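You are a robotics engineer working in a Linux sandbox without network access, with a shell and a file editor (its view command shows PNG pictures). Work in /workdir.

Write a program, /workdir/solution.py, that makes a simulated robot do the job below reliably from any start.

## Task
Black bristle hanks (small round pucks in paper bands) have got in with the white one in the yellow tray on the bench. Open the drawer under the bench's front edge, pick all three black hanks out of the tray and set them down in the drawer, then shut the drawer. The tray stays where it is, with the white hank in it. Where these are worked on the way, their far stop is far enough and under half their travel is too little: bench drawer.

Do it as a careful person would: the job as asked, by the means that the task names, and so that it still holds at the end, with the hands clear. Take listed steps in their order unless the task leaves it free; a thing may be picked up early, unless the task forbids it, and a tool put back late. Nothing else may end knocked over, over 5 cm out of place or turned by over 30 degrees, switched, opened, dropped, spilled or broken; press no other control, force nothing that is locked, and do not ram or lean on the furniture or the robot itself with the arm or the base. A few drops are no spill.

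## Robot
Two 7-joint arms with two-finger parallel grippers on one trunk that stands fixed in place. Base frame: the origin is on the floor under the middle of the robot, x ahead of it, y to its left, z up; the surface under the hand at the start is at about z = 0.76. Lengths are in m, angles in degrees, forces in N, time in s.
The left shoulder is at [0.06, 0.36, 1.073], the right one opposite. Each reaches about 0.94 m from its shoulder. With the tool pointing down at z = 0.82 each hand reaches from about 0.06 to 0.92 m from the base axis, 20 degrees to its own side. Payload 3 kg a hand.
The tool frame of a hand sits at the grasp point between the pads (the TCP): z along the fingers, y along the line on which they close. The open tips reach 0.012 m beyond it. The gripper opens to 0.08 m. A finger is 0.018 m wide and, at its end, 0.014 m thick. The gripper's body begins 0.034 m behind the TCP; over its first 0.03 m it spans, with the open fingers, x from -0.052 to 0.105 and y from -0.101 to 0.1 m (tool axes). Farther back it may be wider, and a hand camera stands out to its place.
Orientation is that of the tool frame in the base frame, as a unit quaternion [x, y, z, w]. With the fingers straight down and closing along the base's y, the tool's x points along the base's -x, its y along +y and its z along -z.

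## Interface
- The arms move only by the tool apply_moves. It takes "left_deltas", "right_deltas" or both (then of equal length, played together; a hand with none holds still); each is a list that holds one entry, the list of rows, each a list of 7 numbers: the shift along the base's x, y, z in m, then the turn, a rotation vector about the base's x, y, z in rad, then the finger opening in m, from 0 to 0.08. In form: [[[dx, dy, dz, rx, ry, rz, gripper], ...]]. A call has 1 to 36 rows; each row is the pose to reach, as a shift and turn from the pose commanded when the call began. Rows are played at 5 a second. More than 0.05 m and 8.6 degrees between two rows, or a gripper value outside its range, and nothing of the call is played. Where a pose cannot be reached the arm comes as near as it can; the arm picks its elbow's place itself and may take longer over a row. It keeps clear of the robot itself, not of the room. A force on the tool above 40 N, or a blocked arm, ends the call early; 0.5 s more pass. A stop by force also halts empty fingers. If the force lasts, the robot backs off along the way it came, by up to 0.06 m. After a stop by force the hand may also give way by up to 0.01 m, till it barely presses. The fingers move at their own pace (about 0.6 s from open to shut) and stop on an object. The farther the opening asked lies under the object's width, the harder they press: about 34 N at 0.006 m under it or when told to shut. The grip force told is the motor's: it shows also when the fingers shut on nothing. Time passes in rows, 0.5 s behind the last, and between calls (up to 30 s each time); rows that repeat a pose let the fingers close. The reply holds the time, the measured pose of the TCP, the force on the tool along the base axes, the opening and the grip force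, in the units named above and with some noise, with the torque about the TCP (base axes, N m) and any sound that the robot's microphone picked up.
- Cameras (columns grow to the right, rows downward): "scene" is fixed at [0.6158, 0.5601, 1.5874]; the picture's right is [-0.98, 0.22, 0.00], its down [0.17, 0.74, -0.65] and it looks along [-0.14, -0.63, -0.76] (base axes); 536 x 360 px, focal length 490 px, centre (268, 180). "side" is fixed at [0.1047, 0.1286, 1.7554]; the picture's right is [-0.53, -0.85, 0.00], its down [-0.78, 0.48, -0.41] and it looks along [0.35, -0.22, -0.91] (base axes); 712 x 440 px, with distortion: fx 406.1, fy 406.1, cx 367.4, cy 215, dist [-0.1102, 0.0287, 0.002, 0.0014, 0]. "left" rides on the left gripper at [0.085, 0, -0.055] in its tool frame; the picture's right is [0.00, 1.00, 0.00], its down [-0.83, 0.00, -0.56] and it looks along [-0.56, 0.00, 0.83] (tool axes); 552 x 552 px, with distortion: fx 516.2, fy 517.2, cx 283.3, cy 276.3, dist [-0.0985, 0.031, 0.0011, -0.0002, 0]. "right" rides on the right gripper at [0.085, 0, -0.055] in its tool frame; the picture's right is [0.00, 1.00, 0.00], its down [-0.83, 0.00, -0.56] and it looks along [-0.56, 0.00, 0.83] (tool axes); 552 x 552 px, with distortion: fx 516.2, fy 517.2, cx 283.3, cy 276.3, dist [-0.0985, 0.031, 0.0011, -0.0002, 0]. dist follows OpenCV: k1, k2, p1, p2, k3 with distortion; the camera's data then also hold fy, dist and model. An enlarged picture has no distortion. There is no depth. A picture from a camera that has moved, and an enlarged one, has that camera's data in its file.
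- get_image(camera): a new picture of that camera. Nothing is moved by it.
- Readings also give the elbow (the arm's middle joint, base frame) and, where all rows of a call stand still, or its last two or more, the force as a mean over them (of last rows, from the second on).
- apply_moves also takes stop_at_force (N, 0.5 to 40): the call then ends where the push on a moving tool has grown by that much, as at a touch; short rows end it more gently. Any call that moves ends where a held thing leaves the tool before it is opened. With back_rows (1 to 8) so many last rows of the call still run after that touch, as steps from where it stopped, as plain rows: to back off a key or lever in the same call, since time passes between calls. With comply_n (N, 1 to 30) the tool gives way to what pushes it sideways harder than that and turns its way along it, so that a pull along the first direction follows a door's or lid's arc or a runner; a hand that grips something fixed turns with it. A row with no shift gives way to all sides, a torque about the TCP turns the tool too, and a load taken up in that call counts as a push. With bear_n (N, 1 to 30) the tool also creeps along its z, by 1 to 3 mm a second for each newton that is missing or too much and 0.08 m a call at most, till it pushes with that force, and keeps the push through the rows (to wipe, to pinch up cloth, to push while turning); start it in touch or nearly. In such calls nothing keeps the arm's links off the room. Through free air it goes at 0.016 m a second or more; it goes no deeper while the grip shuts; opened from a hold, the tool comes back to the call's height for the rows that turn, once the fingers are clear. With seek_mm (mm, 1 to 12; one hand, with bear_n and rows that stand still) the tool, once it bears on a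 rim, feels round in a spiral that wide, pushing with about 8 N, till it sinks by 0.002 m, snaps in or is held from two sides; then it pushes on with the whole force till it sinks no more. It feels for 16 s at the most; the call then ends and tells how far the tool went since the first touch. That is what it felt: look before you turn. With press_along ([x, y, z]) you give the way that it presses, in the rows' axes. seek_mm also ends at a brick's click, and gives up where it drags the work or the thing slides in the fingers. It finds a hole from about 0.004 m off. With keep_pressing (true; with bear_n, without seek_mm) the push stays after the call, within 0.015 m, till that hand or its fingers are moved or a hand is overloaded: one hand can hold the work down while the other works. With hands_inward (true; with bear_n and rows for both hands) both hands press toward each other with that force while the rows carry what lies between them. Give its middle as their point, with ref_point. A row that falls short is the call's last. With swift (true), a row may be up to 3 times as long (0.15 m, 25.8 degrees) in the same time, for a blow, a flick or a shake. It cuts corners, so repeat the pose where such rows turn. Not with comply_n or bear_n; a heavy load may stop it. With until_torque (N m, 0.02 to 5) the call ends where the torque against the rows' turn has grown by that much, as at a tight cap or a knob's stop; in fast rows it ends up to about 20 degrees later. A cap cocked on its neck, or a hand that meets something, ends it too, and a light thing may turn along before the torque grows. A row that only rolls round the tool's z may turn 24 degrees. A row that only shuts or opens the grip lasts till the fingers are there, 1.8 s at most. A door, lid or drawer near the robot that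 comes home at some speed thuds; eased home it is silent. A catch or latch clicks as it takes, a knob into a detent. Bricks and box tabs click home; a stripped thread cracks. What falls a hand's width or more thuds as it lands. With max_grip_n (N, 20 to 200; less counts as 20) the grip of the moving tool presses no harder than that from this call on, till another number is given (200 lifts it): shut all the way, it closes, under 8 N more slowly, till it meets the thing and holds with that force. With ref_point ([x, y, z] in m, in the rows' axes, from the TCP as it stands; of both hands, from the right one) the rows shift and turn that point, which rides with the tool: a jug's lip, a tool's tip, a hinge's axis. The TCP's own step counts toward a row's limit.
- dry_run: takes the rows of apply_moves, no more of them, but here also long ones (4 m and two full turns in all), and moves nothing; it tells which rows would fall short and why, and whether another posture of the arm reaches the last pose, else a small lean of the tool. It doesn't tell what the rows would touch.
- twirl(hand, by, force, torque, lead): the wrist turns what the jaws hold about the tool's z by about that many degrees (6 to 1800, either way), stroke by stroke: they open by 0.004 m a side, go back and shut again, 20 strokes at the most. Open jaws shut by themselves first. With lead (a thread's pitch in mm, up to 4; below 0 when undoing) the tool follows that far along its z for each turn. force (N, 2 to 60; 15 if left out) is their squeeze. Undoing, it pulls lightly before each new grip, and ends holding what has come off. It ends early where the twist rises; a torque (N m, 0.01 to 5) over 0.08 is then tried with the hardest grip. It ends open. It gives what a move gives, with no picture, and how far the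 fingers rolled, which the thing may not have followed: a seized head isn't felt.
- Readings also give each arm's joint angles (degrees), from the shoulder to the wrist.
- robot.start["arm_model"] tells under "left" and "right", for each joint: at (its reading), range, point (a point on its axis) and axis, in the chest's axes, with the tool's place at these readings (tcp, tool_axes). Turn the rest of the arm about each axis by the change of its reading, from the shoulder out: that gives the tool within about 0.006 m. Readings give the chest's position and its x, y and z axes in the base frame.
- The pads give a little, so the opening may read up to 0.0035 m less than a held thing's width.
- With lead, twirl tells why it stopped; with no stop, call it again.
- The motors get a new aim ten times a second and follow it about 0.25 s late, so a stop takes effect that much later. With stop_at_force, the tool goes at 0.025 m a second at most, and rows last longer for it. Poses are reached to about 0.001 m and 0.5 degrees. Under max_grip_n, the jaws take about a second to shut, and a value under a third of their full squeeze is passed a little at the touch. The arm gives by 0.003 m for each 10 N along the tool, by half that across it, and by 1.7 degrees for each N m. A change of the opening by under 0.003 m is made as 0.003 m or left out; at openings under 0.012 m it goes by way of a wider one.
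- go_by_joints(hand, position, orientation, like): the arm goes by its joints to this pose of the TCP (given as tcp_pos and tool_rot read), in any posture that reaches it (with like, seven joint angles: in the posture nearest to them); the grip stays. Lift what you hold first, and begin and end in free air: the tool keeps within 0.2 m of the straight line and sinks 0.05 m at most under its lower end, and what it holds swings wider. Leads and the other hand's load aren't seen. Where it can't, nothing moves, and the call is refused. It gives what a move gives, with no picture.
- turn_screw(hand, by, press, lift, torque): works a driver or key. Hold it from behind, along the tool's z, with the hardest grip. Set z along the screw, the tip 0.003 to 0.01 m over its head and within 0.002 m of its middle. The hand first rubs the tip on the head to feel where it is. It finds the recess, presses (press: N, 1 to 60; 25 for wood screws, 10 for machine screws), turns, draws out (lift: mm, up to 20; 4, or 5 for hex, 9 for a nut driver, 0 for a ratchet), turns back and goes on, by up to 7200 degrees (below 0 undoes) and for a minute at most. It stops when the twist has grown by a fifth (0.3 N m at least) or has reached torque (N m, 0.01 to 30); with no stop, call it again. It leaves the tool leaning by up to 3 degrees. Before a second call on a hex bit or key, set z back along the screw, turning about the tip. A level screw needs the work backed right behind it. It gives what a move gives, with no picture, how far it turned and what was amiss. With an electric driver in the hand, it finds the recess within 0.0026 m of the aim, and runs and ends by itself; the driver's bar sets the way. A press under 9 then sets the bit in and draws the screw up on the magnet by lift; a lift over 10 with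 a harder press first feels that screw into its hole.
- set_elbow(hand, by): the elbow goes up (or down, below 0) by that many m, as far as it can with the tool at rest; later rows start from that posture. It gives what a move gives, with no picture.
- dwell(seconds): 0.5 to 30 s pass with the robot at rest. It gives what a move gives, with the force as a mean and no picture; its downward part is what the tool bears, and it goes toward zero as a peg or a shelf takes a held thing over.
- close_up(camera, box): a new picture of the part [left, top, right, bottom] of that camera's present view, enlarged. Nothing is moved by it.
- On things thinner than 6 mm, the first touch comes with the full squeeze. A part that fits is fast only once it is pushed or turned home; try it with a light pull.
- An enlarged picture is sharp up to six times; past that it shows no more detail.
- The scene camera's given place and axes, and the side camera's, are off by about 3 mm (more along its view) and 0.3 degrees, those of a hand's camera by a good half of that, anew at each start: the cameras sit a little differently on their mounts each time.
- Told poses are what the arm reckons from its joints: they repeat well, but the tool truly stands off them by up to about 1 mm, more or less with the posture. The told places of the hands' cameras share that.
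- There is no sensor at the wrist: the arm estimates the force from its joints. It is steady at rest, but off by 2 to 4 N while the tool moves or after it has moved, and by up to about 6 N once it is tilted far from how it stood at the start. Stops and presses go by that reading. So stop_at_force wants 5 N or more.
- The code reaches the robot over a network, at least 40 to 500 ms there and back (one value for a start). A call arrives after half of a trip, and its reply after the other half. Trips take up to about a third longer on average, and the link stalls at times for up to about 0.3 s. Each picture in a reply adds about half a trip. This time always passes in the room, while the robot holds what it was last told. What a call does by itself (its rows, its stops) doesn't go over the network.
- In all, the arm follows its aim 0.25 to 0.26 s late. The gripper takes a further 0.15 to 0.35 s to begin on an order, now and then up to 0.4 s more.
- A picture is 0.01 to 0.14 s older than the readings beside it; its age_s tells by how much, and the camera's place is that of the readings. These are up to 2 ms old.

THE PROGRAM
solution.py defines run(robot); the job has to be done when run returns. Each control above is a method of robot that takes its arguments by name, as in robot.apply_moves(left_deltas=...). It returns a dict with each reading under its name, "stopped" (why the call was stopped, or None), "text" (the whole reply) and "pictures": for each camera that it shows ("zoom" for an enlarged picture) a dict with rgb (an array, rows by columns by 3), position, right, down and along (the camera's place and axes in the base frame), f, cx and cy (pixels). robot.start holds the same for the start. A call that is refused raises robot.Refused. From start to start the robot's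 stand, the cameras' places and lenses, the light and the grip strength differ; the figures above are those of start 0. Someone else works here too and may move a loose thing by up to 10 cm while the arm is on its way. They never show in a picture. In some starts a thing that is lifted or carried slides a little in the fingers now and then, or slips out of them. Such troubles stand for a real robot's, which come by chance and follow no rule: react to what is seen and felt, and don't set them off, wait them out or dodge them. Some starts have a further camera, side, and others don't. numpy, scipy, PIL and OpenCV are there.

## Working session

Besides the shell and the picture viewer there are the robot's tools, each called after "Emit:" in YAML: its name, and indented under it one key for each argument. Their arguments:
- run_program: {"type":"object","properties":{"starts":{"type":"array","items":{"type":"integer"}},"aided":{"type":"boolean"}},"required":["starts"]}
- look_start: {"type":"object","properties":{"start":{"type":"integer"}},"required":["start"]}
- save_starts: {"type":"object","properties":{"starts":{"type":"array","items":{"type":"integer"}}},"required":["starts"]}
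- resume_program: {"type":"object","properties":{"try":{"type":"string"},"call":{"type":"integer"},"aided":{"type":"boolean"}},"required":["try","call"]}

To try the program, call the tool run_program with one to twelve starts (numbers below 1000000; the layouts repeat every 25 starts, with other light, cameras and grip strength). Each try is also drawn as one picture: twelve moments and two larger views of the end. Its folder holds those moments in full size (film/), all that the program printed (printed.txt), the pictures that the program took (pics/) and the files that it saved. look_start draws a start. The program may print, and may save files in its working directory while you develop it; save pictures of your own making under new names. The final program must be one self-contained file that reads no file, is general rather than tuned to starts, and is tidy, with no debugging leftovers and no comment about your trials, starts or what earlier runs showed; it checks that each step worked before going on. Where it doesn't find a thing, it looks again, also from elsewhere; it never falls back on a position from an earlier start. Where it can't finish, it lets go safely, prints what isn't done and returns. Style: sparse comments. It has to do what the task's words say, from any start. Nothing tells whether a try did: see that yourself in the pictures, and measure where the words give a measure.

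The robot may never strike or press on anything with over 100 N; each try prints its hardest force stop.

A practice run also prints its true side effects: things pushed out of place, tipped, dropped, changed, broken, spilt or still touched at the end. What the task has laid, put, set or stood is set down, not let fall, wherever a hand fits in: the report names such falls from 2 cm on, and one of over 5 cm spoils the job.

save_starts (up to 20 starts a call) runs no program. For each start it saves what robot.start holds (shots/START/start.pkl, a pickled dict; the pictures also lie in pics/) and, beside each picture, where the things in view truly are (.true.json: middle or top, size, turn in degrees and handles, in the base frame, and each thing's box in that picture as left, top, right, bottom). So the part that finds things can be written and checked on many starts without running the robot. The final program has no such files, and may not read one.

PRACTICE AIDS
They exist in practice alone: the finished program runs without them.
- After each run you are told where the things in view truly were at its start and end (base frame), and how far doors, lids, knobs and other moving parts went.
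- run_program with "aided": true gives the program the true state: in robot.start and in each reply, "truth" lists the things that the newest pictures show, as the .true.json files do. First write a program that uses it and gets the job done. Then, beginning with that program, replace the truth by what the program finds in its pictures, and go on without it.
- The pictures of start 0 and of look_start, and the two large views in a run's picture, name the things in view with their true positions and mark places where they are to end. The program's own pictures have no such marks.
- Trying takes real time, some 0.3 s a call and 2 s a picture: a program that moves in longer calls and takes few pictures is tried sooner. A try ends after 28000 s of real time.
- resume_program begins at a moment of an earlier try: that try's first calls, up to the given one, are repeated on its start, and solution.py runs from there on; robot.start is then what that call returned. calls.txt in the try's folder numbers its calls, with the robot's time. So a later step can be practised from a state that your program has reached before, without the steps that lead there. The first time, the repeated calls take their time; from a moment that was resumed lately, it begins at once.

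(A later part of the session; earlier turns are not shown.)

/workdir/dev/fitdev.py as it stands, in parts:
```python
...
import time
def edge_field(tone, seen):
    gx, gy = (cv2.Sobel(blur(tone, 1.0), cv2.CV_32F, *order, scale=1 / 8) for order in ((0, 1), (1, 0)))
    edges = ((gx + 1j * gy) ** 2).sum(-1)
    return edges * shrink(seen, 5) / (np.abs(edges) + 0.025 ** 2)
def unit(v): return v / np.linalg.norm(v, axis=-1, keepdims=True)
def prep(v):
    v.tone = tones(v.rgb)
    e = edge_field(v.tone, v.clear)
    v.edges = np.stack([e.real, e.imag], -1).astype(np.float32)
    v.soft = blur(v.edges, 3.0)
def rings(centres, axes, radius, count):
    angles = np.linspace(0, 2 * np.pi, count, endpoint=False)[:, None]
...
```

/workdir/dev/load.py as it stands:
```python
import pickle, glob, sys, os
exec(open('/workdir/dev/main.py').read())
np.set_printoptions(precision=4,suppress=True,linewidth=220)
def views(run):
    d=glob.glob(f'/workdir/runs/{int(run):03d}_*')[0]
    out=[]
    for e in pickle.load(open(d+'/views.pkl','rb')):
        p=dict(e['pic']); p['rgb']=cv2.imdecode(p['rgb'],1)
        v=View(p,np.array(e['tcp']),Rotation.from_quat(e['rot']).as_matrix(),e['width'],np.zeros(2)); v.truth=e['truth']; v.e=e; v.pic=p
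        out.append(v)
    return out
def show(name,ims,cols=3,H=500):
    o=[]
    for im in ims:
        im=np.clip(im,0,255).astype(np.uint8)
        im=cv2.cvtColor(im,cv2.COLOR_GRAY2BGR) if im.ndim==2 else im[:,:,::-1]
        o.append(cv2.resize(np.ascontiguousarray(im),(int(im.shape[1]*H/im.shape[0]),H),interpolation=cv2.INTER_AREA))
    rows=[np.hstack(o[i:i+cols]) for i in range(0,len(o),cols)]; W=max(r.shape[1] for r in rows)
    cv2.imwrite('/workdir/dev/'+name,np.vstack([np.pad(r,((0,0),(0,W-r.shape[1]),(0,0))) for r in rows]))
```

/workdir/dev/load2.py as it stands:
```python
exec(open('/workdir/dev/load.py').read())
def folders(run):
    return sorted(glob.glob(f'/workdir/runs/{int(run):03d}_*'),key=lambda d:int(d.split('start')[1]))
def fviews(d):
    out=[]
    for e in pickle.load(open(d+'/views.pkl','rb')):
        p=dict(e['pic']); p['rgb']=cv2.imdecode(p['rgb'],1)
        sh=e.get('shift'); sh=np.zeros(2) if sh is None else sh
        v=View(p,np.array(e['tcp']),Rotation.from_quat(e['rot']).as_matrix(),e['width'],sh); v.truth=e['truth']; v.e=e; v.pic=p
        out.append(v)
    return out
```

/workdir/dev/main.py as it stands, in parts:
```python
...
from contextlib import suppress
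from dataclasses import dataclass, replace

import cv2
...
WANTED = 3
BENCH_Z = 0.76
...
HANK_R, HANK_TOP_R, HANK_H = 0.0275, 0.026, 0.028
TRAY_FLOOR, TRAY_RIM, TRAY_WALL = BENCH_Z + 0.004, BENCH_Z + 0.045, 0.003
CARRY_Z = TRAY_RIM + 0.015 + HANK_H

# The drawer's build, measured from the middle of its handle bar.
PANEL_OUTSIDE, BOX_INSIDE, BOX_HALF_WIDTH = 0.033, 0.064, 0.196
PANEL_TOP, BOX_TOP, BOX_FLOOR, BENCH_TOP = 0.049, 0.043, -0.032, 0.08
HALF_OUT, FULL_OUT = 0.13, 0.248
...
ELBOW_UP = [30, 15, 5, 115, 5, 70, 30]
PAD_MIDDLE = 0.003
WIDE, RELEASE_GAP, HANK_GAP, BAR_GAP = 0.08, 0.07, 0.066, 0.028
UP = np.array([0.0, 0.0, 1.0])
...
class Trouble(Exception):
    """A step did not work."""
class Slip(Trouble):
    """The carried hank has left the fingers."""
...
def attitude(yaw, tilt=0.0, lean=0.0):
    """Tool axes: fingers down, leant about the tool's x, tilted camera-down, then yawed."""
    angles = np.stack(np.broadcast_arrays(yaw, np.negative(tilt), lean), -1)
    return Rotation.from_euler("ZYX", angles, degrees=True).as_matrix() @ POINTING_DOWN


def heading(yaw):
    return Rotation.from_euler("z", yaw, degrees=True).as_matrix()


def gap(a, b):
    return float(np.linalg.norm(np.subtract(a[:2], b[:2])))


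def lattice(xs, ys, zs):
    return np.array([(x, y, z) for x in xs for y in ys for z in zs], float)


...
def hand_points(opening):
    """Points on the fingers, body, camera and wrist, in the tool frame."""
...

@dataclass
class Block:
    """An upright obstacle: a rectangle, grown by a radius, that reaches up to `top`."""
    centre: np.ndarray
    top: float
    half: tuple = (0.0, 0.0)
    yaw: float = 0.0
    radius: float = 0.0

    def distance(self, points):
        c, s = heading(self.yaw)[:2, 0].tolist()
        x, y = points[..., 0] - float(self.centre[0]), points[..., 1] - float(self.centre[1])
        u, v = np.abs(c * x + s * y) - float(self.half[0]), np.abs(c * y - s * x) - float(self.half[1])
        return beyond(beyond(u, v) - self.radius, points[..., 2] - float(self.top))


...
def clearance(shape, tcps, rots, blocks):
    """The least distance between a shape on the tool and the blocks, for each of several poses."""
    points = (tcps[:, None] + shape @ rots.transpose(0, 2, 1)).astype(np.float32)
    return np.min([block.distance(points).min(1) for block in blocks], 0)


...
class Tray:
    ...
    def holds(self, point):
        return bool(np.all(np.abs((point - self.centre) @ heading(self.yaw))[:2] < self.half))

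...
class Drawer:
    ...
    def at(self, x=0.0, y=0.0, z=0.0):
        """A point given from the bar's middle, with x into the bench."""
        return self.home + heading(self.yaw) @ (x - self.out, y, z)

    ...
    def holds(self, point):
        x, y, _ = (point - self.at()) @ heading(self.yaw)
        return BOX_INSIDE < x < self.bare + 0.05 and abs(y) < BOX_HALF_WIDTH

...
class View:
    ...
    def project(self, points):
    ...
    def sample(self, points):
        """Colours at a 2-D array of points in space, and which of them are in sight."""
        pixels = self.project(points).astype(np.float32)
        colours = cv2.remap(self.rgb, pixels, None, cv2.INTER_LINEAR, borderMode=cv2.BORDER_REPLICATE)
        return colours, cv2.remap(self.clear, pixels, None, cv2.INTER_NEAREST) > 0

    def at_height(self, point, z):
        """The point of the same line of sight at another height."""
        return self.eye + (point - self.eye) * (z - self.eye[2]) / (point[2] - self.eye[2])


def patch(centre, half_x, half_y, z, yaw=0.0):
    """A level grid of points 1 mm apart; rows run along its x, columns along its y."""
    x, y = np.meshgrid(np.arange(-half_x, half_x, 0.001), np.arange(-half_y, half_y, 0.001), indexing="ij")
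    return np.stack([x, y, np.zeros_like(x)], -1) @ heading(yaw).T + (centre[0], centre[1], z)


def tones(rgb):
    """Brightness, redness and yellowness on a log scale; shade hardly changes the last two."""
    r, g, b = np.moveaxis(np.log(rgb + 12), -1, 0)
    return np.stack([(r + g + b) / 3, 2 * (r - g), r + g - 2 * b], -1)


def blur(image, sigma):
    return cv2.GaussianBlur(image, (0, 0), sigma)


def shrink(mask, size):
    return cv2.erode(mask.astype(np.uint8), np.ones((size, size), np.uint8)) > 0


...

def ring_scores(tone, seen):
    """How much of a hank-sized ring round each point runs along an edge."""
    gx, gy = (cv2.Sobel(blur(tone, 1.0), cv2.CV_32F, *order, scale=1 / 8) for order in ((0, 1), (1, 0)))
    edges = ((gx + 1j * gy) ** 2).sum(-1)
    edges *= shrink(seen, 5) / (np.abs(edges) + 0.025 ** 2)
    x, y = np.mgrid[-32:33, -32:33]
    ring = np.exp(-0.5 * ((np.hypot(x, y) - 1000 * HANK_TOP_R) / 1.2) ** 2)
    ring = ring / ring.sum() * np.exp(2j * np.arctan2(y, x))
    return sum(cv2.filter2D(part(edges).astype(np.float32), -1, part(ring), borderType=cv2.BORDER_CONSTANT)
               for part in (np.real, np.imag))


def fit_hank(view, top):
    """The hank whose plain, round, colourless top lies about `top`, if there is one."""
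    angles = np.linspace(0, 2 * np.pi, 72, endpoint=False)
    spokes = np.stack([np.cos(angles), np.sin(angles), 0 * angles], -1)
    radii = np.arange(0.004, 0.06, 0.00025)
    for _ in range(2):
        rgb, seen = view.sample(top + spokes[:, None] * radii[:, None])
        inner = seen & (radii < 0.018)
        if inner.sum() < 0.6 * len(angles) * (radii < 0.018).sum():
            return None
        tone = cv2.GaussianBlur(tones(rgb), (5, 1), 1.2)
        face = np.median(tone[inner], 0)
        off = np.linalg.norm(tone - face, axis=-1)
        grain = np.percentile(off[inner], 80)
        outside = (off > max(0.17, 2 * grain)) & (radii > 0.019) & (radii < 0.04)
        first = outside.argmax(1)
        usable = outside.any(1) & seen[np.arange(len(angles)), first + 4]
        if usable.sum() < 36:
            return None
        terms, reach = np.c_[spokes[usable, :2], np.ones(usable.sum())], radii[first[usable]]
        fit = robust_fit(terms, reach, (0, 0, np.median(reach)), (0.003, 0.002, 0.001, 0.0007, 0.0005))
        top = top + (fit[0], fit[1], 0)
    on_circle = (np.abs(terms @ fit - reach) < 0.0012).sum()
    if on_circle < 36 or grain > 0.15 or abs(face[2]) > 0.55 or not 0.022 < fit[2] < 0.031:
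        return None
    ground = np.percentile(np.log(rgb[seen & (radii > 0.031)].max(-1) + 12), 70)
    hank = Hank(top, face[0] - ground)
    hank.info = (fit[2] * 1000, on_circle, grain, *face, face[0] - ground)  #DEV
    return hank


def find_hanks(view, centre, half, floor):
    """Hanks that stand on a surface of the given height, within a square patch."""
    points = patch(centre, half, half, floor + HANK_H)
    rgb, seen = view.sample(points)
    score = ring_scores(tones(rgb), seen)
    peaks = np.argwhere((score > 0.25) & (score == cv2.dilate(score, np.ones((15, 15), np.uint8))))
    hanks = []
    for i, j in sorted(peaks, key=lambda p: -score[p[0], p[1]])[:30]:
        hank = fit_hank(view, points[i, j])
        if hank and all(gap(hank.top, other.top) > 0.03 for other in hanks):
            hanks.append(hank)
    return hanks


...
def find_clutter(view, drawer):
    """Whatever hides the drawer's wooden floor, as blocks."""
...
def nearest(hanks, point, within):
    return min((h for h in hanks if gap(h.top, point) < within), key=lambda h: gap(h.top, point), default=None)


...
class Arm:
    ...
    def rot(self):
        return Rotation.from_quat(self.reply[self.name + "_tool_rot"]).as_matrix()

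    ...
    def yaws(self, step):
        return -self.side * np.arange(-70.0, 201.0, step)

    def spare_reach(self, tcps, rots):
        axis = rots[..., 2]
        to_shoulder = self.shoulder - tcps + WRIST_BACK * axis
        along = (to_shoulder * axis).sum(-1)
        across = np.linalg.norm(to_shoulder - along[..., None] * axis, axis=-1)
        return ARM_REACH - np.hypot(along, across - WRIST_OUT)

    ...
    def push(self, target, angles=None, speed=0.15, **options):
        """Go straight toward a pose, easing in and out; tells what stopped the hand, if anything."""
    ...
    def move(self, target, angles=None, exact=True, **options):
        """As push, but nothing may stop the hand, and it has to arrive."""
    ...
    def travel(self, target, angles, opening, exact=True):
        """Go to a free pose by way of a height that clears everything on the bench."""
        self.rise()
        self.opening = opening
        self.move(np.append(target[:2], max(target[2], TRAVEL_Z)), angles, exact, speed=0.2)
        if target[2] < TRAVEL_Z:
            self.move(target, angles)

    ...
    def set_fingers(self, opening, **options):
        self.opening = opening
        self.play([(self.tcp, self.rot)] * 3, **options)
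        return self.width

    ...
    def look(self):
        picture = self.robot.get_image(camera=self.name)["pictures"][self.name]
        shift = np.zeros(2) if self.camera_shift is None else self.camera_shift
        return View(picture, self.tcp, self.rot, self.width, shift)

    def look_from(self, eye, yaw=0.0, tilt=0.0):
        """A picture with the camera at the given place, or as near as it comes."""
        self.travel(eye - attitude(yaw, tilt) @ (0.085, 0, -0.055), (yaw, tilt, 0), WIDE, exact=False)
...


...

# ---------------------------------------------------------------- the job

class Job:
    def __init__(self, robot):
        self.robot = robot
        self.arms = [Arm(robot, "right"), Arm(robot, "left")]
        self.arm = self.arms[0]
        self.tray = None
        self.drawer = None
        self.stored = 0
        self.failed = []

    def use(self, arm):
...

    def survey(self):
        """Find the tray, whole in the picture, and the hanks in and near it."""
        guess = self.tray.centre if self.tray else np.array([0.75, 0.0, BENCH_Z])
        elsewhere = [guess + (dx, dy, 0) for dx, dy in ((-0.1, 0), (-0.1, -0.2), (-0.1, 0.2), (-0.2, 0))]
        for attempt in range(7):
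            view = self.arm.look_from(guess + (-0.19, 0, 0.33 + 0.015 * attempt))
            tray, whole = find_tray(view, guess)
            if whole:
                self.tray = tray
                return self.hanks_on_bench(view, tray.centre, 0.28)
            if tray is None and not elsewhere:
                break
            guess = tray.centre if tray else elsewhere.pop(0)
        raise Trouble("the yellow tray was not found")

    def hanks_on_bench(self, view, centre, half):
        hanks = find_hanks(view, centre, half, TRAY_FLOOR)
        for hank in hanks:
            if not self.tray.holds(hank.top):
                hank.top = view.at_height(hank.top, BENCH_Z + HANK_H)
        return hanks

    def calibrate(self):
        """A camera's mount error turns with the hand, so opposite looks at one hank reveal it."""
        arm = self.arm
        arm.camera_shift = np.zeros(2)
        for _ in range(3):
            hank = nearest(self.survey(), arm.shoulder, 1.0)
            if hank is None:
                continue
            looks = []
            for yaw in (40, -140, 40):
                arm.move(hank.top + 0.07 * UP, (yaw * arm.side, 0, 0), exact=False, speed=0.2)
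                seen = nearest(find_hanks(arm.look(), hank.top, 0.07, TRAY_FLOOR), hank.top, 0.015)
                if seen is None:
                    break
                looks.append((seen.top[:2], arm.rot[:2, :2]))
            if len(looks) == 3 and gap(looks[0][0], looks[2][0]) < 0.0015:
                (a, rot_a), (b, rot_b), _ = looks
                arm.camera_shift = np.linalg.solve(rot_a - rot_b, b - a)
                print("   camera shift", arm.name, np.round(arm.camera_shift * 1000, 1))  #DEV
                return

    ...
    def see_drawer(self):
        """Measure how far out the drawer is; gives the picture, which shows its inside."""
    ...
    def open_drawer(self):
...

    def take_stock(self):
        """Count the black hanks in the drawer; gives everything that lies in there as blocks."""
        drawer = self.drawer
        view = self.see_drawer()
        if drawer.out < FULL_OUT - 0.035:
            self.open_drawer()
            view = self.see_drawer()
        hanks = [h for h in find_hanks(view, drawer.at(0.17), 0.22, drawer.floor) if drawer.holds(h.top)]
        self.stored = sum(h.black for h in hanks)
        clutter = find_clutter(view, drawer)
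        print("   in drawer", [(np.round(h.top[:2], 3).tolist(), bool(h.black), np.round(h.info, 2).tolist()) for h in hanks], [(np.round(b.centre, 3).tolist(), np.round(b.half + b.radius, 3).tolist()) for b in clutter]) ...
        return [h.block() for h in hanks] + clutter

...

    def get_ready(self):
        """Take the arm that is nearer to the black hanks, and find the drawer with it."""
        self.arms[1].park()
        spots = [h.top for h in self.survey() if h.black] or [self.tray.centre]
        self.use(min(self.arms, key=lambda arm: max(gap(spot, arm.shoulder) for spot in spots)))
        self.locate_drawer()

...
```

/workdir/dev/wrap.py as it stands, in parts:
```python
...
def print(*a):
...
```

View /workdir/dev/m.png

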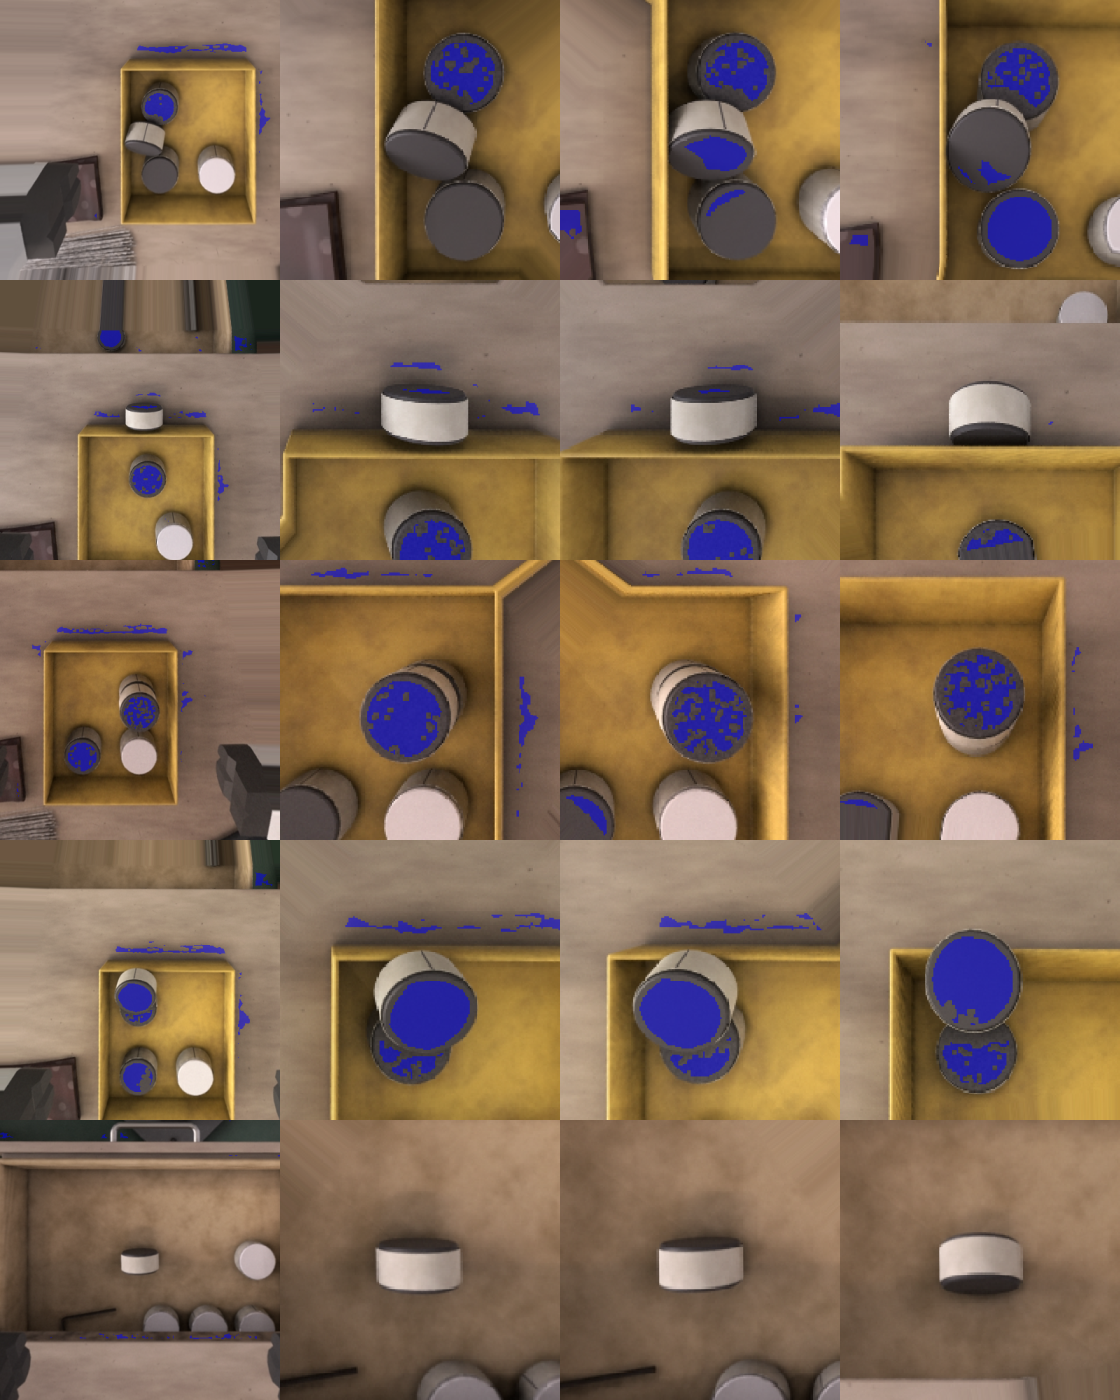

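```bash
cd /workdir/dev; cp main.py main_v3.py; python3 - <<'EOF'
s=open('main.py').read()
def rep(a,b,n=1):
    global s
    assert s.count(a)==n,(a,s.count(a))
    s=s.replace(a,b)

rep("from dataclasses import dataclass, replace\n","from dataclasses import dataclass, field, replace\nfrom functools import cached_property\n")
rep("CARRY_Z = TRAY_RIM + 0.015 + HANK_H\n","")
rep("PAD_MIDDLE = 0.003\n","PAD_MIDDLE, FINGER_TIP, MAX_TILT = 0.003, 0.012, 32\n")
rep('''def lattice(xs, ys, zs):''','''def unit(vectors):
    return vectors / np.linalg.norm(vectors, axis=-1, keepdims=True)


def spokes_about(axes, count):
    """Evenly spread directions at right angles to each of the axes."""
    angles = np.linspace(0, 2 * np.pi, count, endpoint=False)[:, None]
    first = unit(np.cross(axes, (0.8, 0.6, 1e-6)))[..., None, :]
    return np.cos(angles) * first + np.sin(angles) * np.cross(axes[..., None, :], first)


def half_height(axes):
    """How far a hank with this axis reaches below and above its middle."""
    return HANK_H / 2 * np.abs(axes[..., 2]) + HANK_TOP_R * np.hypot(axes[..., 0], axes[..., 1])


def lattice(xs, ys, zs):''')
rep('''@dataclass
class Hank:
    top: np.ndarray
    contrast: float

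    @property
    def black(self):
        return self.contrast < -0.08

    def block(self):
        return Block(self.top, self.top[2], radius=HANK_R)
''','''@dataclass(eq=False)
class Hank:
    """`floor` is the level under it; `contrast` is its face's brightness against the surroundings."""
    middle: np.ndarray
    floor: float
    contrast: float
    axis: np.ndarray = field(default_factory=UP.copy)

    @property
    def black(self):
        return self.contrast < -0.08

    @property
    def peak(self):
        return self.middle[2] + half_height(self.axis)

    @property
    def flat(self):
        return self.peak < self.floor + HANK_H + 0.001

    def block(self):
        x, y, z = self.axis
        half = (HANK_H / 2 * np.hypot(x, y), HANK_R * (1 - z))
        return Block(self.middle, self.peak, half, np.degrees(np.arctan2(y, x)), HANK_R * z)
''')
rep('''    def at_height(self, point, z):''','''    @cached_property
    def edges(self):
        """The picture's edge field, sharp and blurred."""
        edges = edge_field(tones(self.rgb), self.clear)
        sharp = np.stack([edges.real, edges.imag], -1).astype(np.float32)
        return sharp, blur(sharp, 3.0)

    def at_height(self, point, z):''')
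rep('''def ring_scores(tone, seen):
    """How much of a hank-sized ring round each point runs along an edge."""
    gx, gy = (cv2.Sobel(blur(tone, 1.0), cv2.CV_32F, *order, scale=1 / 8) for order in ((0, 1), (1, 0)))
    edges = ((gx + 1j * gy) ** 2).sum(-1)
    edges *= shrink(seen, 5) / (np.abs(edges) + 0.025 ** 2)
''','''def edge_field(tone, seen):
    """The slope's direction, doubled, as a complex number whose size is near 1 on a clear edge."""
    down, right = (cv2.Sobel(blur(tone, 1.0), cv2.CV_32F, *order, scale=1 / 8) for order in ((0, 1), (1, 0)))
    edges = ((down + 1j * right) ** 2).sum(-1)
    return edges * shrink(seen, 5) / (np.abs(edges) + 0.025 ** 2)


def ring_scores(tone, seen):
    """How much of a hank-sized ring round each point runs along an edge."""
    edges = edge_field(tone, seen)
''')
rep('''def fit_hank(view, top):
    """The hank whose plain, round, colourless top lies about `top`, if there is one."""
    angles = np.linspace(0, 2 * np.pi, 72, endpoint=False)
    spokes = np.stack([np.cos(angles), np.sin(angles), 0 * angles], -1)
    radii = np.arange(0.004, 0.06, 0.00025)
''','''def ground_tone(rgb):
    return np.percentile(np.log(rgb.max(-1) + 12), 70)


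def fit_flat_hank(view, top):
    """The hank whose plain, round, colourless top lies about `top`, if there is one."""
    spokes, radii = spokes_about(UP, 72), np.arange(0.004, 0.06, 0.00025)
''')
rep("0.6 * len(angles) *","0.6 * len(spokes) *")
rep("seen[np.arange(len(angles)), first + 4]","seen[np.arange(len(spokes)), first + 4]")
rep("not 0.022 < fit[2] < 0.031","not 0.023 < fit[2] < 0.0266")
rep('''    ground = np.percentile(np.log(rgb[seen & (radii > 0.031)].max(-1) + 12), 70)
    hank = Hank(top, face[0] - ground)
    hank.info = (fit[2] * 1000, on_circle, grain, *face, face[0] - ground)  #DEV
    return hank


def find_hanks(view, centre, half, floor):
    """Hanks that stand on a surface of the given height, within a square patch."""''','''    return Hank(top - HANK_H / 2 * UP, top[2] - HANK_H, face[0] - ground_tone(rgb[seen & (radii > 0.031)]))


def find_flat_hanks(view, centre, half, floor):
    """Hanks that lie flat on a surface of the given height, within a square patch."""''')
rep('''        hank = fit_hank(view, points[i, j])
        if hank and all(gap(hank.top, other.top) > 0.03 for other in hanks):
            hanks.append(hank)
    return hanks
''','''        hank = fit_flat_hank(view, points[i, j])
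        if hank and nearest(hanks, hank.middle, 0.03) is None:
            hanks.append(hank)
    return hanks


def outline_scores(views, middles, axes, blurred):
    """For hanks in each of these poses, how much of their visible rims runs along edges in the views."""
    spokes, total = spokes_about(axes, 24), 0
    for view in views:
        sight = view.eye - middles
        face = HANK_H / 2 * axes * np.sign((axes * sight).sum(-1, keepdims=True))
        for end, shown in ((face, True), (-0.8 * face, (spokes * sight[:, None]).sum(-1) > HANK_R)):
            pixels = view.project((middles + end)[:, None] + HANK_TOP_R * spokes).astype(np.float32)
            course = (np.roll(pixels, 1, 1) - np.roll(pixels, -1, 1)) @ (1j, 1)
            edges = cv2.remap(view.edges[blurred], pixels, None, cv2.INTER_LINEAR) @ (1, -1j)
            total -= ((edges * course ** 2).real / (np.abs(course) ** 2 + 1e-6) * shown).sum(1)
    return total / (36 * len(views))


def refine_pose(views, middles, axes):
    """The best score, middle and axis that ever smaller random steps from these poses arrive at."""
    rng = np.random.default_rng(0)
    for step in (0.004, 0.003, 0.002, 0.0015, 0.001, 0.0007, 0.0004):
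        best = np.argsort(-outline_scores(views, middles, axes, step >= 0.002))[:12].repeat(25)
        jitter = rng.normal(0, step, (2, len(best), 3))
        jitter[:, ::25] = 0
        middles, axes = middles[best] + jitter[0], unit(axes[best] + jitter[1] / HANK_R)
    scores = outline_scores(views, middles, axes, False)
    best = scores.argmax()
    return scores[best], middles[best], axes[best] * np.sign(axes[best, 2])


def face_contrast(views, middle, axis):
    """Taken from the view that sees a face most squarely."""
    view = max(views, key=lambda v: abs(unit(v.eye - middle) @ axis))
    face = middle + HANK_H / 2 * axis * np.sign((view.eye - middle) @ axis)
    rgb, _ = view.sample(np.stack([face + 0.012 * spokes_about(axis, 36), middle + 0.05 * spokes_about(UP, 36)]))
    return np.median(tones(rgb[0])[:, 0]) - ground_tone(rgb[1])


def find_any_hanks(views, spot, half):
    """Hanks in any pose, even on edge or on top of something, over the level of `spot`."""
    rng, count = np.random.default_rng(0), 200000
    axes = unit(rng.normal(size=(count, 3)))
    heights = half_height(axes) + np.maximum(rng.uniform(-0.04, 0.04, count), 0)
    middles = spot + np.c_[rng.uniform(-half, half, (count, 2)), heights]
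    scores = np.concatenate([outline_scores(views, middles[k:k + 2000], axes[k:k + 2000], True)
                             for k in range(0, count, 2000)])
    fits = []
    for _ in range(30):
        near = np.linalg.norm(middles - middles[scores.argmax()], axis=1) < 0.015
        fits.append(refine_pose(views, middles[near], axes[near]))
        scores[near] = -1
    hanks = []
    for score, middle, axis in sorted(fits, key=lambda fit: -fit[0]):
        if score > 0.62 and nearest(hanks, middle, 0.026) is None:
            hanks.append(Hank(middle, spot[2], face_contrast(views, middle, axis), axis))
            hanks[-1].score = score  #DEV
    return hanks
''')
rep('''    return min((h for h in hanks if gap(h.top, point) < within), key=lambda h: gap(h.top, point), default=None)
''','''    distances = [np.linalg.norm(hank.middle - point) for hank in hanks]
    return hanks[np.argmin(distances)] if hanks and min(distances) < within else None
''')
open('main.py','w').write(s)
EOF
cat > t4.py <<'EOF'
exec(open('load2.py').read())
import time
CASES=((30,11,(13,14,15)),(32,26,(28,29,30)),(34,15,(17,18,19)),(35,12,(14,15,16)),(37,12,(13,14,15)))
for s,o,idx in CASES:
    V=fviews(f'/workdir/runs/011_start{s}'); _,t,spot=V[idx[0]].e['case']; c=np.array(t['centre']); floor=0.764 if c[2]>0.7 else 0.648
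    vs=[V[i] for i in idx]; t0=time.time()
    H=find_any_hanks(vs,np.append(spot[:2],floor),0.15)
    print(s,c,t['tilt'],'%.1fs'%(time.time()-t0))
    for h in H:
        a=h.axis
        print('   ',np.round((h.middle-c)*1000,1),'tilt %.0f az %.0f'%(np.degrees(np.arccos(a[2])),np.degrees(np.arctan2(a[1],a[0]))),'score %.2f contrast %.2f'%(h.score,h.contrast))
EOF
python3 t4.py
```

```text
30 [ 0.751 -0.027  0.791] 40 4.2s
    [-1.7 -1.1  0.8] tilt 40 az -15 score 0.87 contrast -0.60
    [ 53.4  20.  -13. ] tilt 3 az 26 score 0.82 contrast -0.49
    [-46.9  20.1 -14.1] tilt 3 az -104 score 0.69 contrast -0.74
32 [0.622 0.083 0.787] 90 4.0s
    [ 0.2 -0.9  3.6] tilt 87 az -180 score 0.71 contrast -1.41
    [ 92.4   4.1 -10. ] tilt 3 az -115 score 0.69 contrast -0.72
34 [0.723 0.025 0.806] 0 3.7s
    [-1.3 -0.1  0.2] tilt 2 az 64 score 0.88 contrast -0.74
    [ 78.4   1.8 -26.2] tilt 5 az 34 score 0.75 contrast 0.27
    [ 78.9 -78.5 -26. ] tilt 4 az -38 score 0.62 contrast -0.54
35 [0.668 0.044 0.813] 17 3.9s
    [-0.6 -1.4 -0.6] tilt 15 az -13 score 0.79 contrast -0.62
37 [ 0.504 -0.092  0.675] 90 3.8s
    [ 0.6 -2.1  6.9] tilt 87 az 180 score 0.76 contrast -0.96
```

```bash
cd /workdir/dev; python3 - <<'EOF'
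s=open('main.py').read()
def rep(a,b,n=1):
    global s
    assert s.count(a)==n,(a,s.count(a))
    s=s.replace(a,b)
def between(a,b,new):
    global s
    i=s.index(a); j=s.index(b,i)
    s=s[:i]+new+s[j:]

rep('''    def block(self):
        x, y, z = self.axis''','''    def settle(self, floor):
        """Take up a small error in height or slant by resting the hank on this floor."""
        self.floor = floor
        if self.axis[2] > 0.99:
            self.axis = UP
        if self.middle[2] < floor + half_height(self.axis) + 0.01:
            self.middle[2] = floor + half_height(self.axis)

    def block(self):
        x, y, z = self.axis''')

between('''@dataclass
class Grasp:''','''# ---------------------------------------------------------------- the job''','''@dataclass
class Grasp:
    """A hank held across its diameter; `offset` is its middle in the tool frame, and it is level at tilt `level`."""
    arm: Arm
    middle: np.ndarray
    yaw: float
    tilt: float
    offset: np.ndarray
    level: float
    room: float
    merit: float

    @property
    def angles(self):
        return self.yaw, self.tilt, 0

    @property
    def tcp(self):
        return self.middle - attitude(*self.angles) @ self.offset

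    @property
    def sag(self):
        """How far the hank hangs below the TCP."""
        return self.tcp[2] - self.middle[2] + half_height(attitude(0, self.tilt - self.level)[:, 2])


def likeness(arm, middles, yaws, failed):
    """How many of the failed poses each of these resembles."""
    return sum((np.linalg.norm(middles - pose.middle, axis=-1) < 0.025) * (np.abs(yaws - pose.yaw) < 25)
               for pose in failed if pose.arm is arm)


def plan_grasp(arm, hank, blocks, failed):
    """The reachable grasp that keeps the hand farthest from the blocks, or None."""
    yaw, tilt, rise = lattice(arm.yaws(5), np.arange(-MAX_TILT, MAX_TILT + 1, 4), (0.003, 0.006, 0.009)).T
    rots = attitude(yaw, tilt)
    tcps = hank.middle + rise[:, None] * hank.axis - PAD_MIDDLE * rots[..., 2]
    ahead, askew, upward = (hank.axis @ heading(yaw[:, None])).T
    level = (tilt + np.degrees(np.arctan2(ahead, upward)) + 90) % 180 - 90
    keep = (arm.spare_reach(tcps, rots) > 0.008) & (np.abs(askew) < 0.2) & (np.abs(level) < MAX_TILT + 45)
    if not keep.any():
        return None
    room = np.full(len(keep), -1.0)
    room[keep] = clearance(hand_points(HANK_GAP), tcps[keep], rots[keep], blocks)
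    merit = (np.minimum(room, 0.008) - 0.25 * rise - 5e-5 * (np.abs(tilt) + np.abs(level)) - 8e-6 * np.abs(yaw)
             - 0.01 * np.abs(askew) - 1e-4 * np.maximum(np.abs(level) - MAX_TILT, 0)
             - 0.004 * likeness(arm, hank.middle, yaw, failed))
    k = merit.argmax()
    return Grasp(arm, hank.middle, yaw[k], tilt[k], (hank.middle - tcps[k]) @ rots[k], level[k], room[k], merit[k])


def plan_set_down(grasp, drawer, blocks, failed):
    """The same hold, as near level as may be, at a roomy place in the drawer that leaves its middle free."""
    x, y, yaw = lattice(np.arange(BOX_INSIDE + 0.04, drawer.bare - 0.035, 0.01), np.arange(-0.15, 0.151, 0.015),
                        grasp.arm.yaws(15)).T
    tilt = np.clip(grasp.level, -MAX_TILT, MAX_TILT)
    height = half_height(attitude(0, tilt - grasp.level)[:, 2])
    spots = drawer.at(z=BOX_FLOOR) + np.c_[x, y, 0 * x] @ heading(drawer.yaw).T
    middles, rots = spots + height * UP, attitude(yaw, tilt)
    room = np.minimum(clearance(hand_points(RELEASE_GAP)[::3], middles - rots @ grasp.offset, rots, blocks),
                      np.min([block.distance(spots) for block in blocks], 0) - HANK_R - (height - HANK_H / 2))
    merit = np.minimum(room, 0.012) + 0.03 * np.abs(y) - 0.02 * x - 2e-5 * np.abs(yaw)
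    k = (merit - 0.006 * likeness(grasp.arm, middles, yaw, failed) - (room < 0.003)).argmax()
    print("   set-down", np.round(middles[k], 3), yaw[k], "room", round(room[k], 4), "tilt", tilt)  #DEV
    if room[k] < 0.003:
        raise Trouble("there is no room for a hank in the drawer")
    return replace(grasp, middle=middles[k], yaw=yaw[k], tilt=tilt)


def plan_nudge(arm, hank, blocks):
    """Where and how shut fingertips bear on a hemmed-in hank, and the short way they draw it."""
    ways = 0.025 * spokes_about(UP, 24)
    if hank.axis[2] < 0.4:
        ways = 0.025 * unit(hank.axis * (1, 1, 0)) * [[-1], [1]]
    stops = hank.middle + np.multiply.outer((0.4, 1.0), ways)
    room = np.min([block.distance(stops) for block in blocks if block.top > hank.floor + 0.01], 0)
    way = ways[(room[1] + 2 * np.minimum(room[0], HANK_R)).argmax()]
    yaw, tilt, _ = lattice(arm.yaws(15), np.arange(-MAX_TILT, MAX_TILT + 1, 8), (0,)).T
    rots = attitude(yaw, tilt)
    tcps = np.append(hank.middle[:2], hank.peak) - FINGER_TIP * rots[..., 2]
    room = np.min([np.minimum(clearance(hand_points(0.0), at, rots, blocks), arm.spare_reach(at, rots))
                   for at in (tcps, tcps + way)], 0)
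    k = (np.minimum(room, 0.008) - 1e-4 * np.abs(tilt) - 8e-6 * np.abs(yaw)).argmax()
    print("   nudge", np.round(way, 3), yaw[k], tilt[k], "room", room[k])  #DEV
    if room[k] < 0.002:
        raise Trouble("no finger gets at the hank")
    return tcps[k], (yaw[k], tilt[k], 0), way


''')

rep('''        self.stored = 0
        self.failed = []
''','''        self.hanks = []
        self.clutter = []
        self.failed = []
        self.mishap = None
''')
between('''                return self.hanks_on_bench(view, tray.centre, 0.28)''','''            if tray is None and not''','''                return self.flat_hanks(view, tray.centre, 0.28)
''')
between('''    def hanks_on_bench(''','''    def calibrate(''','''    def floor_under(self, point):
        if point[2] < BENCH_Z - 0.01:
            return self.drawer.floor
        return TRAY_FLOOR if self.tray.holds(point) else BENCH_Z

    def flat_hanks(self, view, spot, half):
        hanks = find_flat_hanks(view, spot, half, self.floor_under(spot))
        for hank in hanks:
            hank.floor = self.floor_under(hank.middle)
            hank.middle = view.at_height(hank.middle + HANK_H / 2 * UP, hank.floor + HANK_H) - HANK_H / 2 * UP
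        return hanks

''')
rep('''                arm.move(hank.top + 0.07 * UP, (yaw * arm.side, 0, 0), exact=False, speed=0.2)
                seen = nearest(find_hanks(arm.look(), hank.top, 0.07, TRAY_FLOOR), hank.top, 0.015)''','''                arm.move(hank.middle + 0.085 * UP, (yaw * arm.side, 0, 0), exact=False, speed=0.2)
                seen = nearest(self.flat_hanks(arm.look(), hank.middle, 0.07), hank.middle, 0.015)''')
rep("looks.append((seen.top[:2], arm.rot[:2, :2]))","looks.append((seen.middle[:2], arm.rot[:2, :2]))")

between('''    def take_stock(self):''','''    def get_ready(self):''','''    @property
    def blacks(self):
        return [hank for hank in self.hanks if hank.black]

    def stored(self, hank):
        return hank.flat and hank.floor == self.drawer.floor

    def obstacles(self, but=None):
        blocks = self.tray.blocks() + self.drawer.blocks() + [h.block() for h in self.hanks if h is not but]
        if but is None:
            return blocks + self.clutter
        floor = Block(but.middle, but.floor - 0.005, (0.3, 0.3))
        return blocks + [floor] + [block for block in self.clutter if block.distance(but.middle) > 0.015]

    def take_stock(self):
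        """Find all hanks; look harder after a mishap, and while a black one is unaccounted for."""
        drawer = self.drawer
        view = self.see_drawer()
        if drawer.out < FULL_OUT - 0.035:
            self.open_drawer()
            view = self.see_drawer()
        self.clutter = find_clutter(view, drawer)
        self.hanks = [h for h in self.flat_hanks(view, drawer.at(0.17), 0.22) if drawer.holds(h.middle)]
        self.hanks += self.survey()
        spots = [self.tray.centre + heading(self.tray.yaw) @ (x, y, 0) for x, y in
                 ((0, 0), (-0.16, 0), (-0.12, -0.2), (-0.12, 0.2), (0.04, -0.2), (0.04, 0.2))]
        spots += [drawer.at(0.16, y, BOX_FLOOR) for y in (-0.09, 0.09)]
        origin = self.tray.centre if self.mishap is None else self.mishap
        for spot in sorted(spots, key=lambda spot: gap(spot, origin)):
            if self.mishap is None and len(self.blacks) >= WANTED:
                break
            self.inspect(spot)
            self.mishap = None
        print("   hanks", [(np.round(h.middle, 4).tolist(), round(float(h.contrast), 2), *([] if h.flat else [np.round(h.axis, 2).tolist()])) for h in self.hanks])  #DEV

    def inspect(self, spot):
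        """Look at a spot from three sides; what that shows of hanks that don't lie flat overrules other sightings."""
        views = [self.arm.look_from(spot + heading(yaw) @ (-0.1, 0, 0.32), yaw, -17)
                 for yaw in self.arm.side * np.array([60, -60, -180])]
        print("   inspect", spot, len(self.robot.log) - 3); self.robot.log[-3]["ring"] = spot, self.arm.camera_shift  #DEV
        for hank in find_any_hanks(views, spot, 0.15):
            hank.settle(self.floor_under(hank.middle))
            print("      found", np.round(hank.middle, 4), np.round(hank.axis, 2), "score %.2f contrast %.2f" % (hank.score, hank.contrast))  #DEV
            twin = nearest(self.hanks, hank.middle, 0.008 if hank.flat else 0.025)
            if twin is None or not hank.flat:
                self.hanks = [h for h in self.hanks if h is not twin] + [hank]

    def choose_grasp(self, hanks):
        """The next hank and how to take it: strays first, then the nearest, with the arm at work if that will do."""
        options = []
        for arm in sorted(self.arms, key=lambda a: a is not self.arm):
            for hank in sorted(hanks, key=lambda h: (h.flat, h.middle[0])):
                grasp = plan_grasp(arm, hank, self.obstacles(but=hank), self.failed)
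                if grasp and grasp.room > 0.003:
                    return hank, grasp
                if grasp:
                    options.append((hank, grasp))
        if not options:
            raise Trouble("no black hank is within reach")
        return max(options, key=lambda option: option[1].merit + 0.002 * (option[1].arm is self.arm))

    def confirm(self, hank):
        """The hank's middle by a close look, if that finds things as they were."""
        view = self.arm.look()
        close = self.flat_hanks(view, hank.middle, 0.12)
        if hank.flat:
            seen = nearest(close, hank.middle, 0.008)
            middle = seen.middle if seen and seen.contrast < 0.2 else None
        else:
            score, middle, _ = refine_pose([view], hank.middle[None], hank.axis[None])
            print("   confirm", round(score, 2), np.round(middle - hank.middle, 4))  #DEV
            middle = hank.middle if score > 0.5 and gap(middle, hank.middle) < 0.01 else None
        unknown = [h for h in close if nearest(self.hanks, h.middle, 0.01) is None]
        if middle is None or (unknown and all(h.flat for h in self.hanks)):
            raise Trouble("the hanks are no longer as they were seen")
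        return middle

    def pick(self, hank, grasp):
        arm = self.arm
        arm.travel(grasp.tcp + 0.07 * UP, grasp.angles, HANK_GAP)
        grasp.middle = self.confirm(hank)
        arm.move(grasp.tcp + 0.045 * UP, grasp.angles)
        arm.move(grasp.tcp, grasp.angles, stop_at_force=9)
        if not 0.046 < arm.set_fingers(0.0, max_grip_n=35) < 0.06:
            raise Trouble("the fingers did not close on a hank")

    def nudge(self, hank):
        """Draw a hank out of a corner with the fingertips on its top."""
        arm = self.arm
        touch, angles, way = plan_nudge(arm, hank, self.obstacles(but=hank))
        arm.travel(touch + 0.02 * UP, angles, 0.0)
        if not arm.push(touch - 0.008 * UP, stop_at_force=5):
            raise Trouble("the fingertips met no hank")
        arm.push(arm.tcp + way, speed=0.02, bear_n=4, press_along=[0, 0, -1])

    def carry(self, target, angles, **options):
        stopped = self.arm.push(target, angles, **options)
        if not self.arm.holding:
            raise Slip("the hank slipped out of the fingers")
        if stopped or np.linalg.norm(self.arm.tcp - target) > 0.005:
            raise Trouble(stopped or "the hand fell short")

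    def set_down(self, grasp, place):
        """Carry the hank over everything to its place, lower it until it bears, and only then let go."""
        arm = self.arm
        height = max(TRAY_RIM, *(hank.peak for hank in self.hanks)) + 0.015 + max(grasp.sag, place.sag)
        self.carry(np.append(arm.tcp[:2], height), None, speed=0.08)
        self.carry(np.append(place.tcp[:2], height), place.angles)
        self.carry(place.tcp + 0.055 * UP, place.angles, speed=0.1)
        self.carry(place.tcp + 0.016 * UP, place.angles, stop_at_force=10)
        touched = arm.push(place.tcp - 0.016 * UP, place.angles, speed=0.008, stop_at_force=6)
        print("   touch at", np.round(arm.tcp - place.tcp, 4))  #DEV
        if not touched:
            raise Trouble("the hank met no floor")
        self.release()

    def release(self):
        self.arm.set_fingers(RELEASE_GAP)
        self.arm.move(self.arm.tcp + 0.035 * UP, speed=0.06)

    def move_hank(self, hank, grasp):
        """One try at one hank; where it can't be set down, it goes back to where it stood."""
        doing, place = grasp, plan_set_down(grasp, self.drawer, self.obstacles(), self.failed)
        try:
            if grasp.room < 0.001:
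                return self.nudge(hank)
            self.pick(hank, grasp)
            doing = place
            self.set_down(grasp, place)
        except Trouble as trouble:
            print("Moving a hank:", trouble)
            self.mishap = self.arm.tcp
            if not isinstance(trouble, Slip):
                self.failed.append(doing)
            if doing is place and self.arm.holding:
                with suppress(Slip):
                    self.set_down(place, grasp)
            elif self.arm.opening < HANK_GAP and self.arm.width > 0.02:
                self.arm.set_fingers(HANK_GAP)

    def move_hanks(self):
        for _ in range(6 * WANTED):
            self.take_stock()
            loose = [hank for hank in self.blacks if not self.stored(hank)]
            if not loose:
                break
            hank, grasp = self.choose_grasp(loose)
            print("   grasp", grasp.arm.name, grasp.yaw, grasp.tilt, round(grasp.level), "room", grasp.room)  #DEV
            if grasp.arm is self.arm:
                self.move_hank(hank, grasp)
            else:
                self.use(grasp.arm)
        count = sum(map(self.stored, self.blacks))
        if count < WANTED:
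            raise Trouble(f"only {count} of {WANTED} are seen lying in the drawer")
        if not any(hank.floor == TRAY_FLOOR and not hank.black for hank in self.hanks):
            print("The white hank is not seen in the tray.")

''')
rep("spots = [h.top for h in self.survey() if h.black]","spots = [h.middle for h in self.survey() if h.black]")
rep("hank = nearest(self.survey(), arm.shoulder, 1.0)","hank = nearest(self.survey(), arm.shoulder, 1.2)")
open('main.py','w').write(s)
EOF
grep -n "\.top\b" main.py
cat > exp3.py <<'EOF'

_set_down = Job.set_down
KINDS = ['drop', 'drop', 'tilt_tray', 'tilt_tray', 'tilt_strip', 'tilt_drawer', 'corner', 'hank', 'rim']
def set_down(self, grasp, place):
    if not hasattr(self, 'rng'):
        self.rng = np.random.default_rng(int(self.robot.start['right_tcp_pos'][0]*1e4)+int(self.robot.start['left_tcp_pos'][1]*1e4)); self.left = 4; self.last = False
    rng, arm, c = self.rng, self.arm, self.tray.centre
    if self.left == 0 or not grasp.level == grasp.tilt or (self.last and rng.random() < 0.15):
        self.last = False
        return _set_down(self, grasp, place)
    self.left -= 1; self.last = True
    kind = rng.choice(KINDS)
    height = max(TRAY_RIM, *(h.peak for h in self.hanks)) + 0.015 + grasp.sag
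    arm.move(np.append(arm.tcp[:2], height + (0.03 if 'tilt' in kind else 0)))
    others = [h for h in self.hanks if gap(h.middle, grasp.middle) > 0.02 and h.floor == TRAY_FLOOR]
    if kind == 'drop':
        f = rng.uniform(0, 0.75); d = np.append(place.tcp[:2], height) - arm.tcp
        arm.move(arm.tcp + f * d, exact=False); arm.opening = 0.066
        arm.push(arm.tcp + 0.4 * d)
    else:
        if kind == 'tilt_tray': p = c[:2] + (rng.uniform(-0.075, 0.02), rng.uniform(-0.06, 0.06))
        if kind == 'tilt_strip': p = c[:2] + (rng.uniform(-0.18, -0.14), rng.uniform(-0.12, 0.08))
        if kind == 'tilt_drawer': p = self.drawer.at(rng.uniform(0.12, 0.19), rng.uniform(-0.12, 0.12))[:2]
        if kind == 'corner': p = c[:2] + (-0.078, 0.063 * rng.choice([-1, 1]))
        if kind == 'rim': p = c[:2] + (-0.11 + rng.uniform(-0.01, 0.024), rng.uniform(-0.06, 0.06))
        if kind == 'hank':
            a = rng.uniform(0, 6.28); p = others[rng.integers(len(others))].middle[:2] + rng.uniform(0.01, 0.04) * np.array([np.cos(a), np.sin(a)]); p[0] = min(p[0], c[0] + 0.03)
        if 'tilt' in kind:
            arm.move(np.append(p, arm.tcp[2]), (rng.uniform(-70, 70), grasp.tilt - rng.uniform(60, 80), 0) if kind != 'tilt_tray' else (rng.uniform(110, 190) * -arm.side, grasp.tilt - rng.uniform(55, 75), 0), exact=False)
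        else:
            arm.move(np.append(p, arm.tcp[2]), exact=False)
        arm.set_fingers(0.066)
    print('drop', kind)
    arm.push(arm.tcp + 0.08 * UP)
    raise Slip('deliberate')
Job.set_down = set_down
EOF
cat main.py exp3.py wrap.py > ../solution.py; python3 -m py_compile ../solution.py
```

```text
107:        return beyond(beyond(u, v) - self.radius, points[..., 2] - float(self.top))
689:    room = np.min([block.distance(stops) for block in blocks if block.top > hank.floor + 0.01], 0)
```

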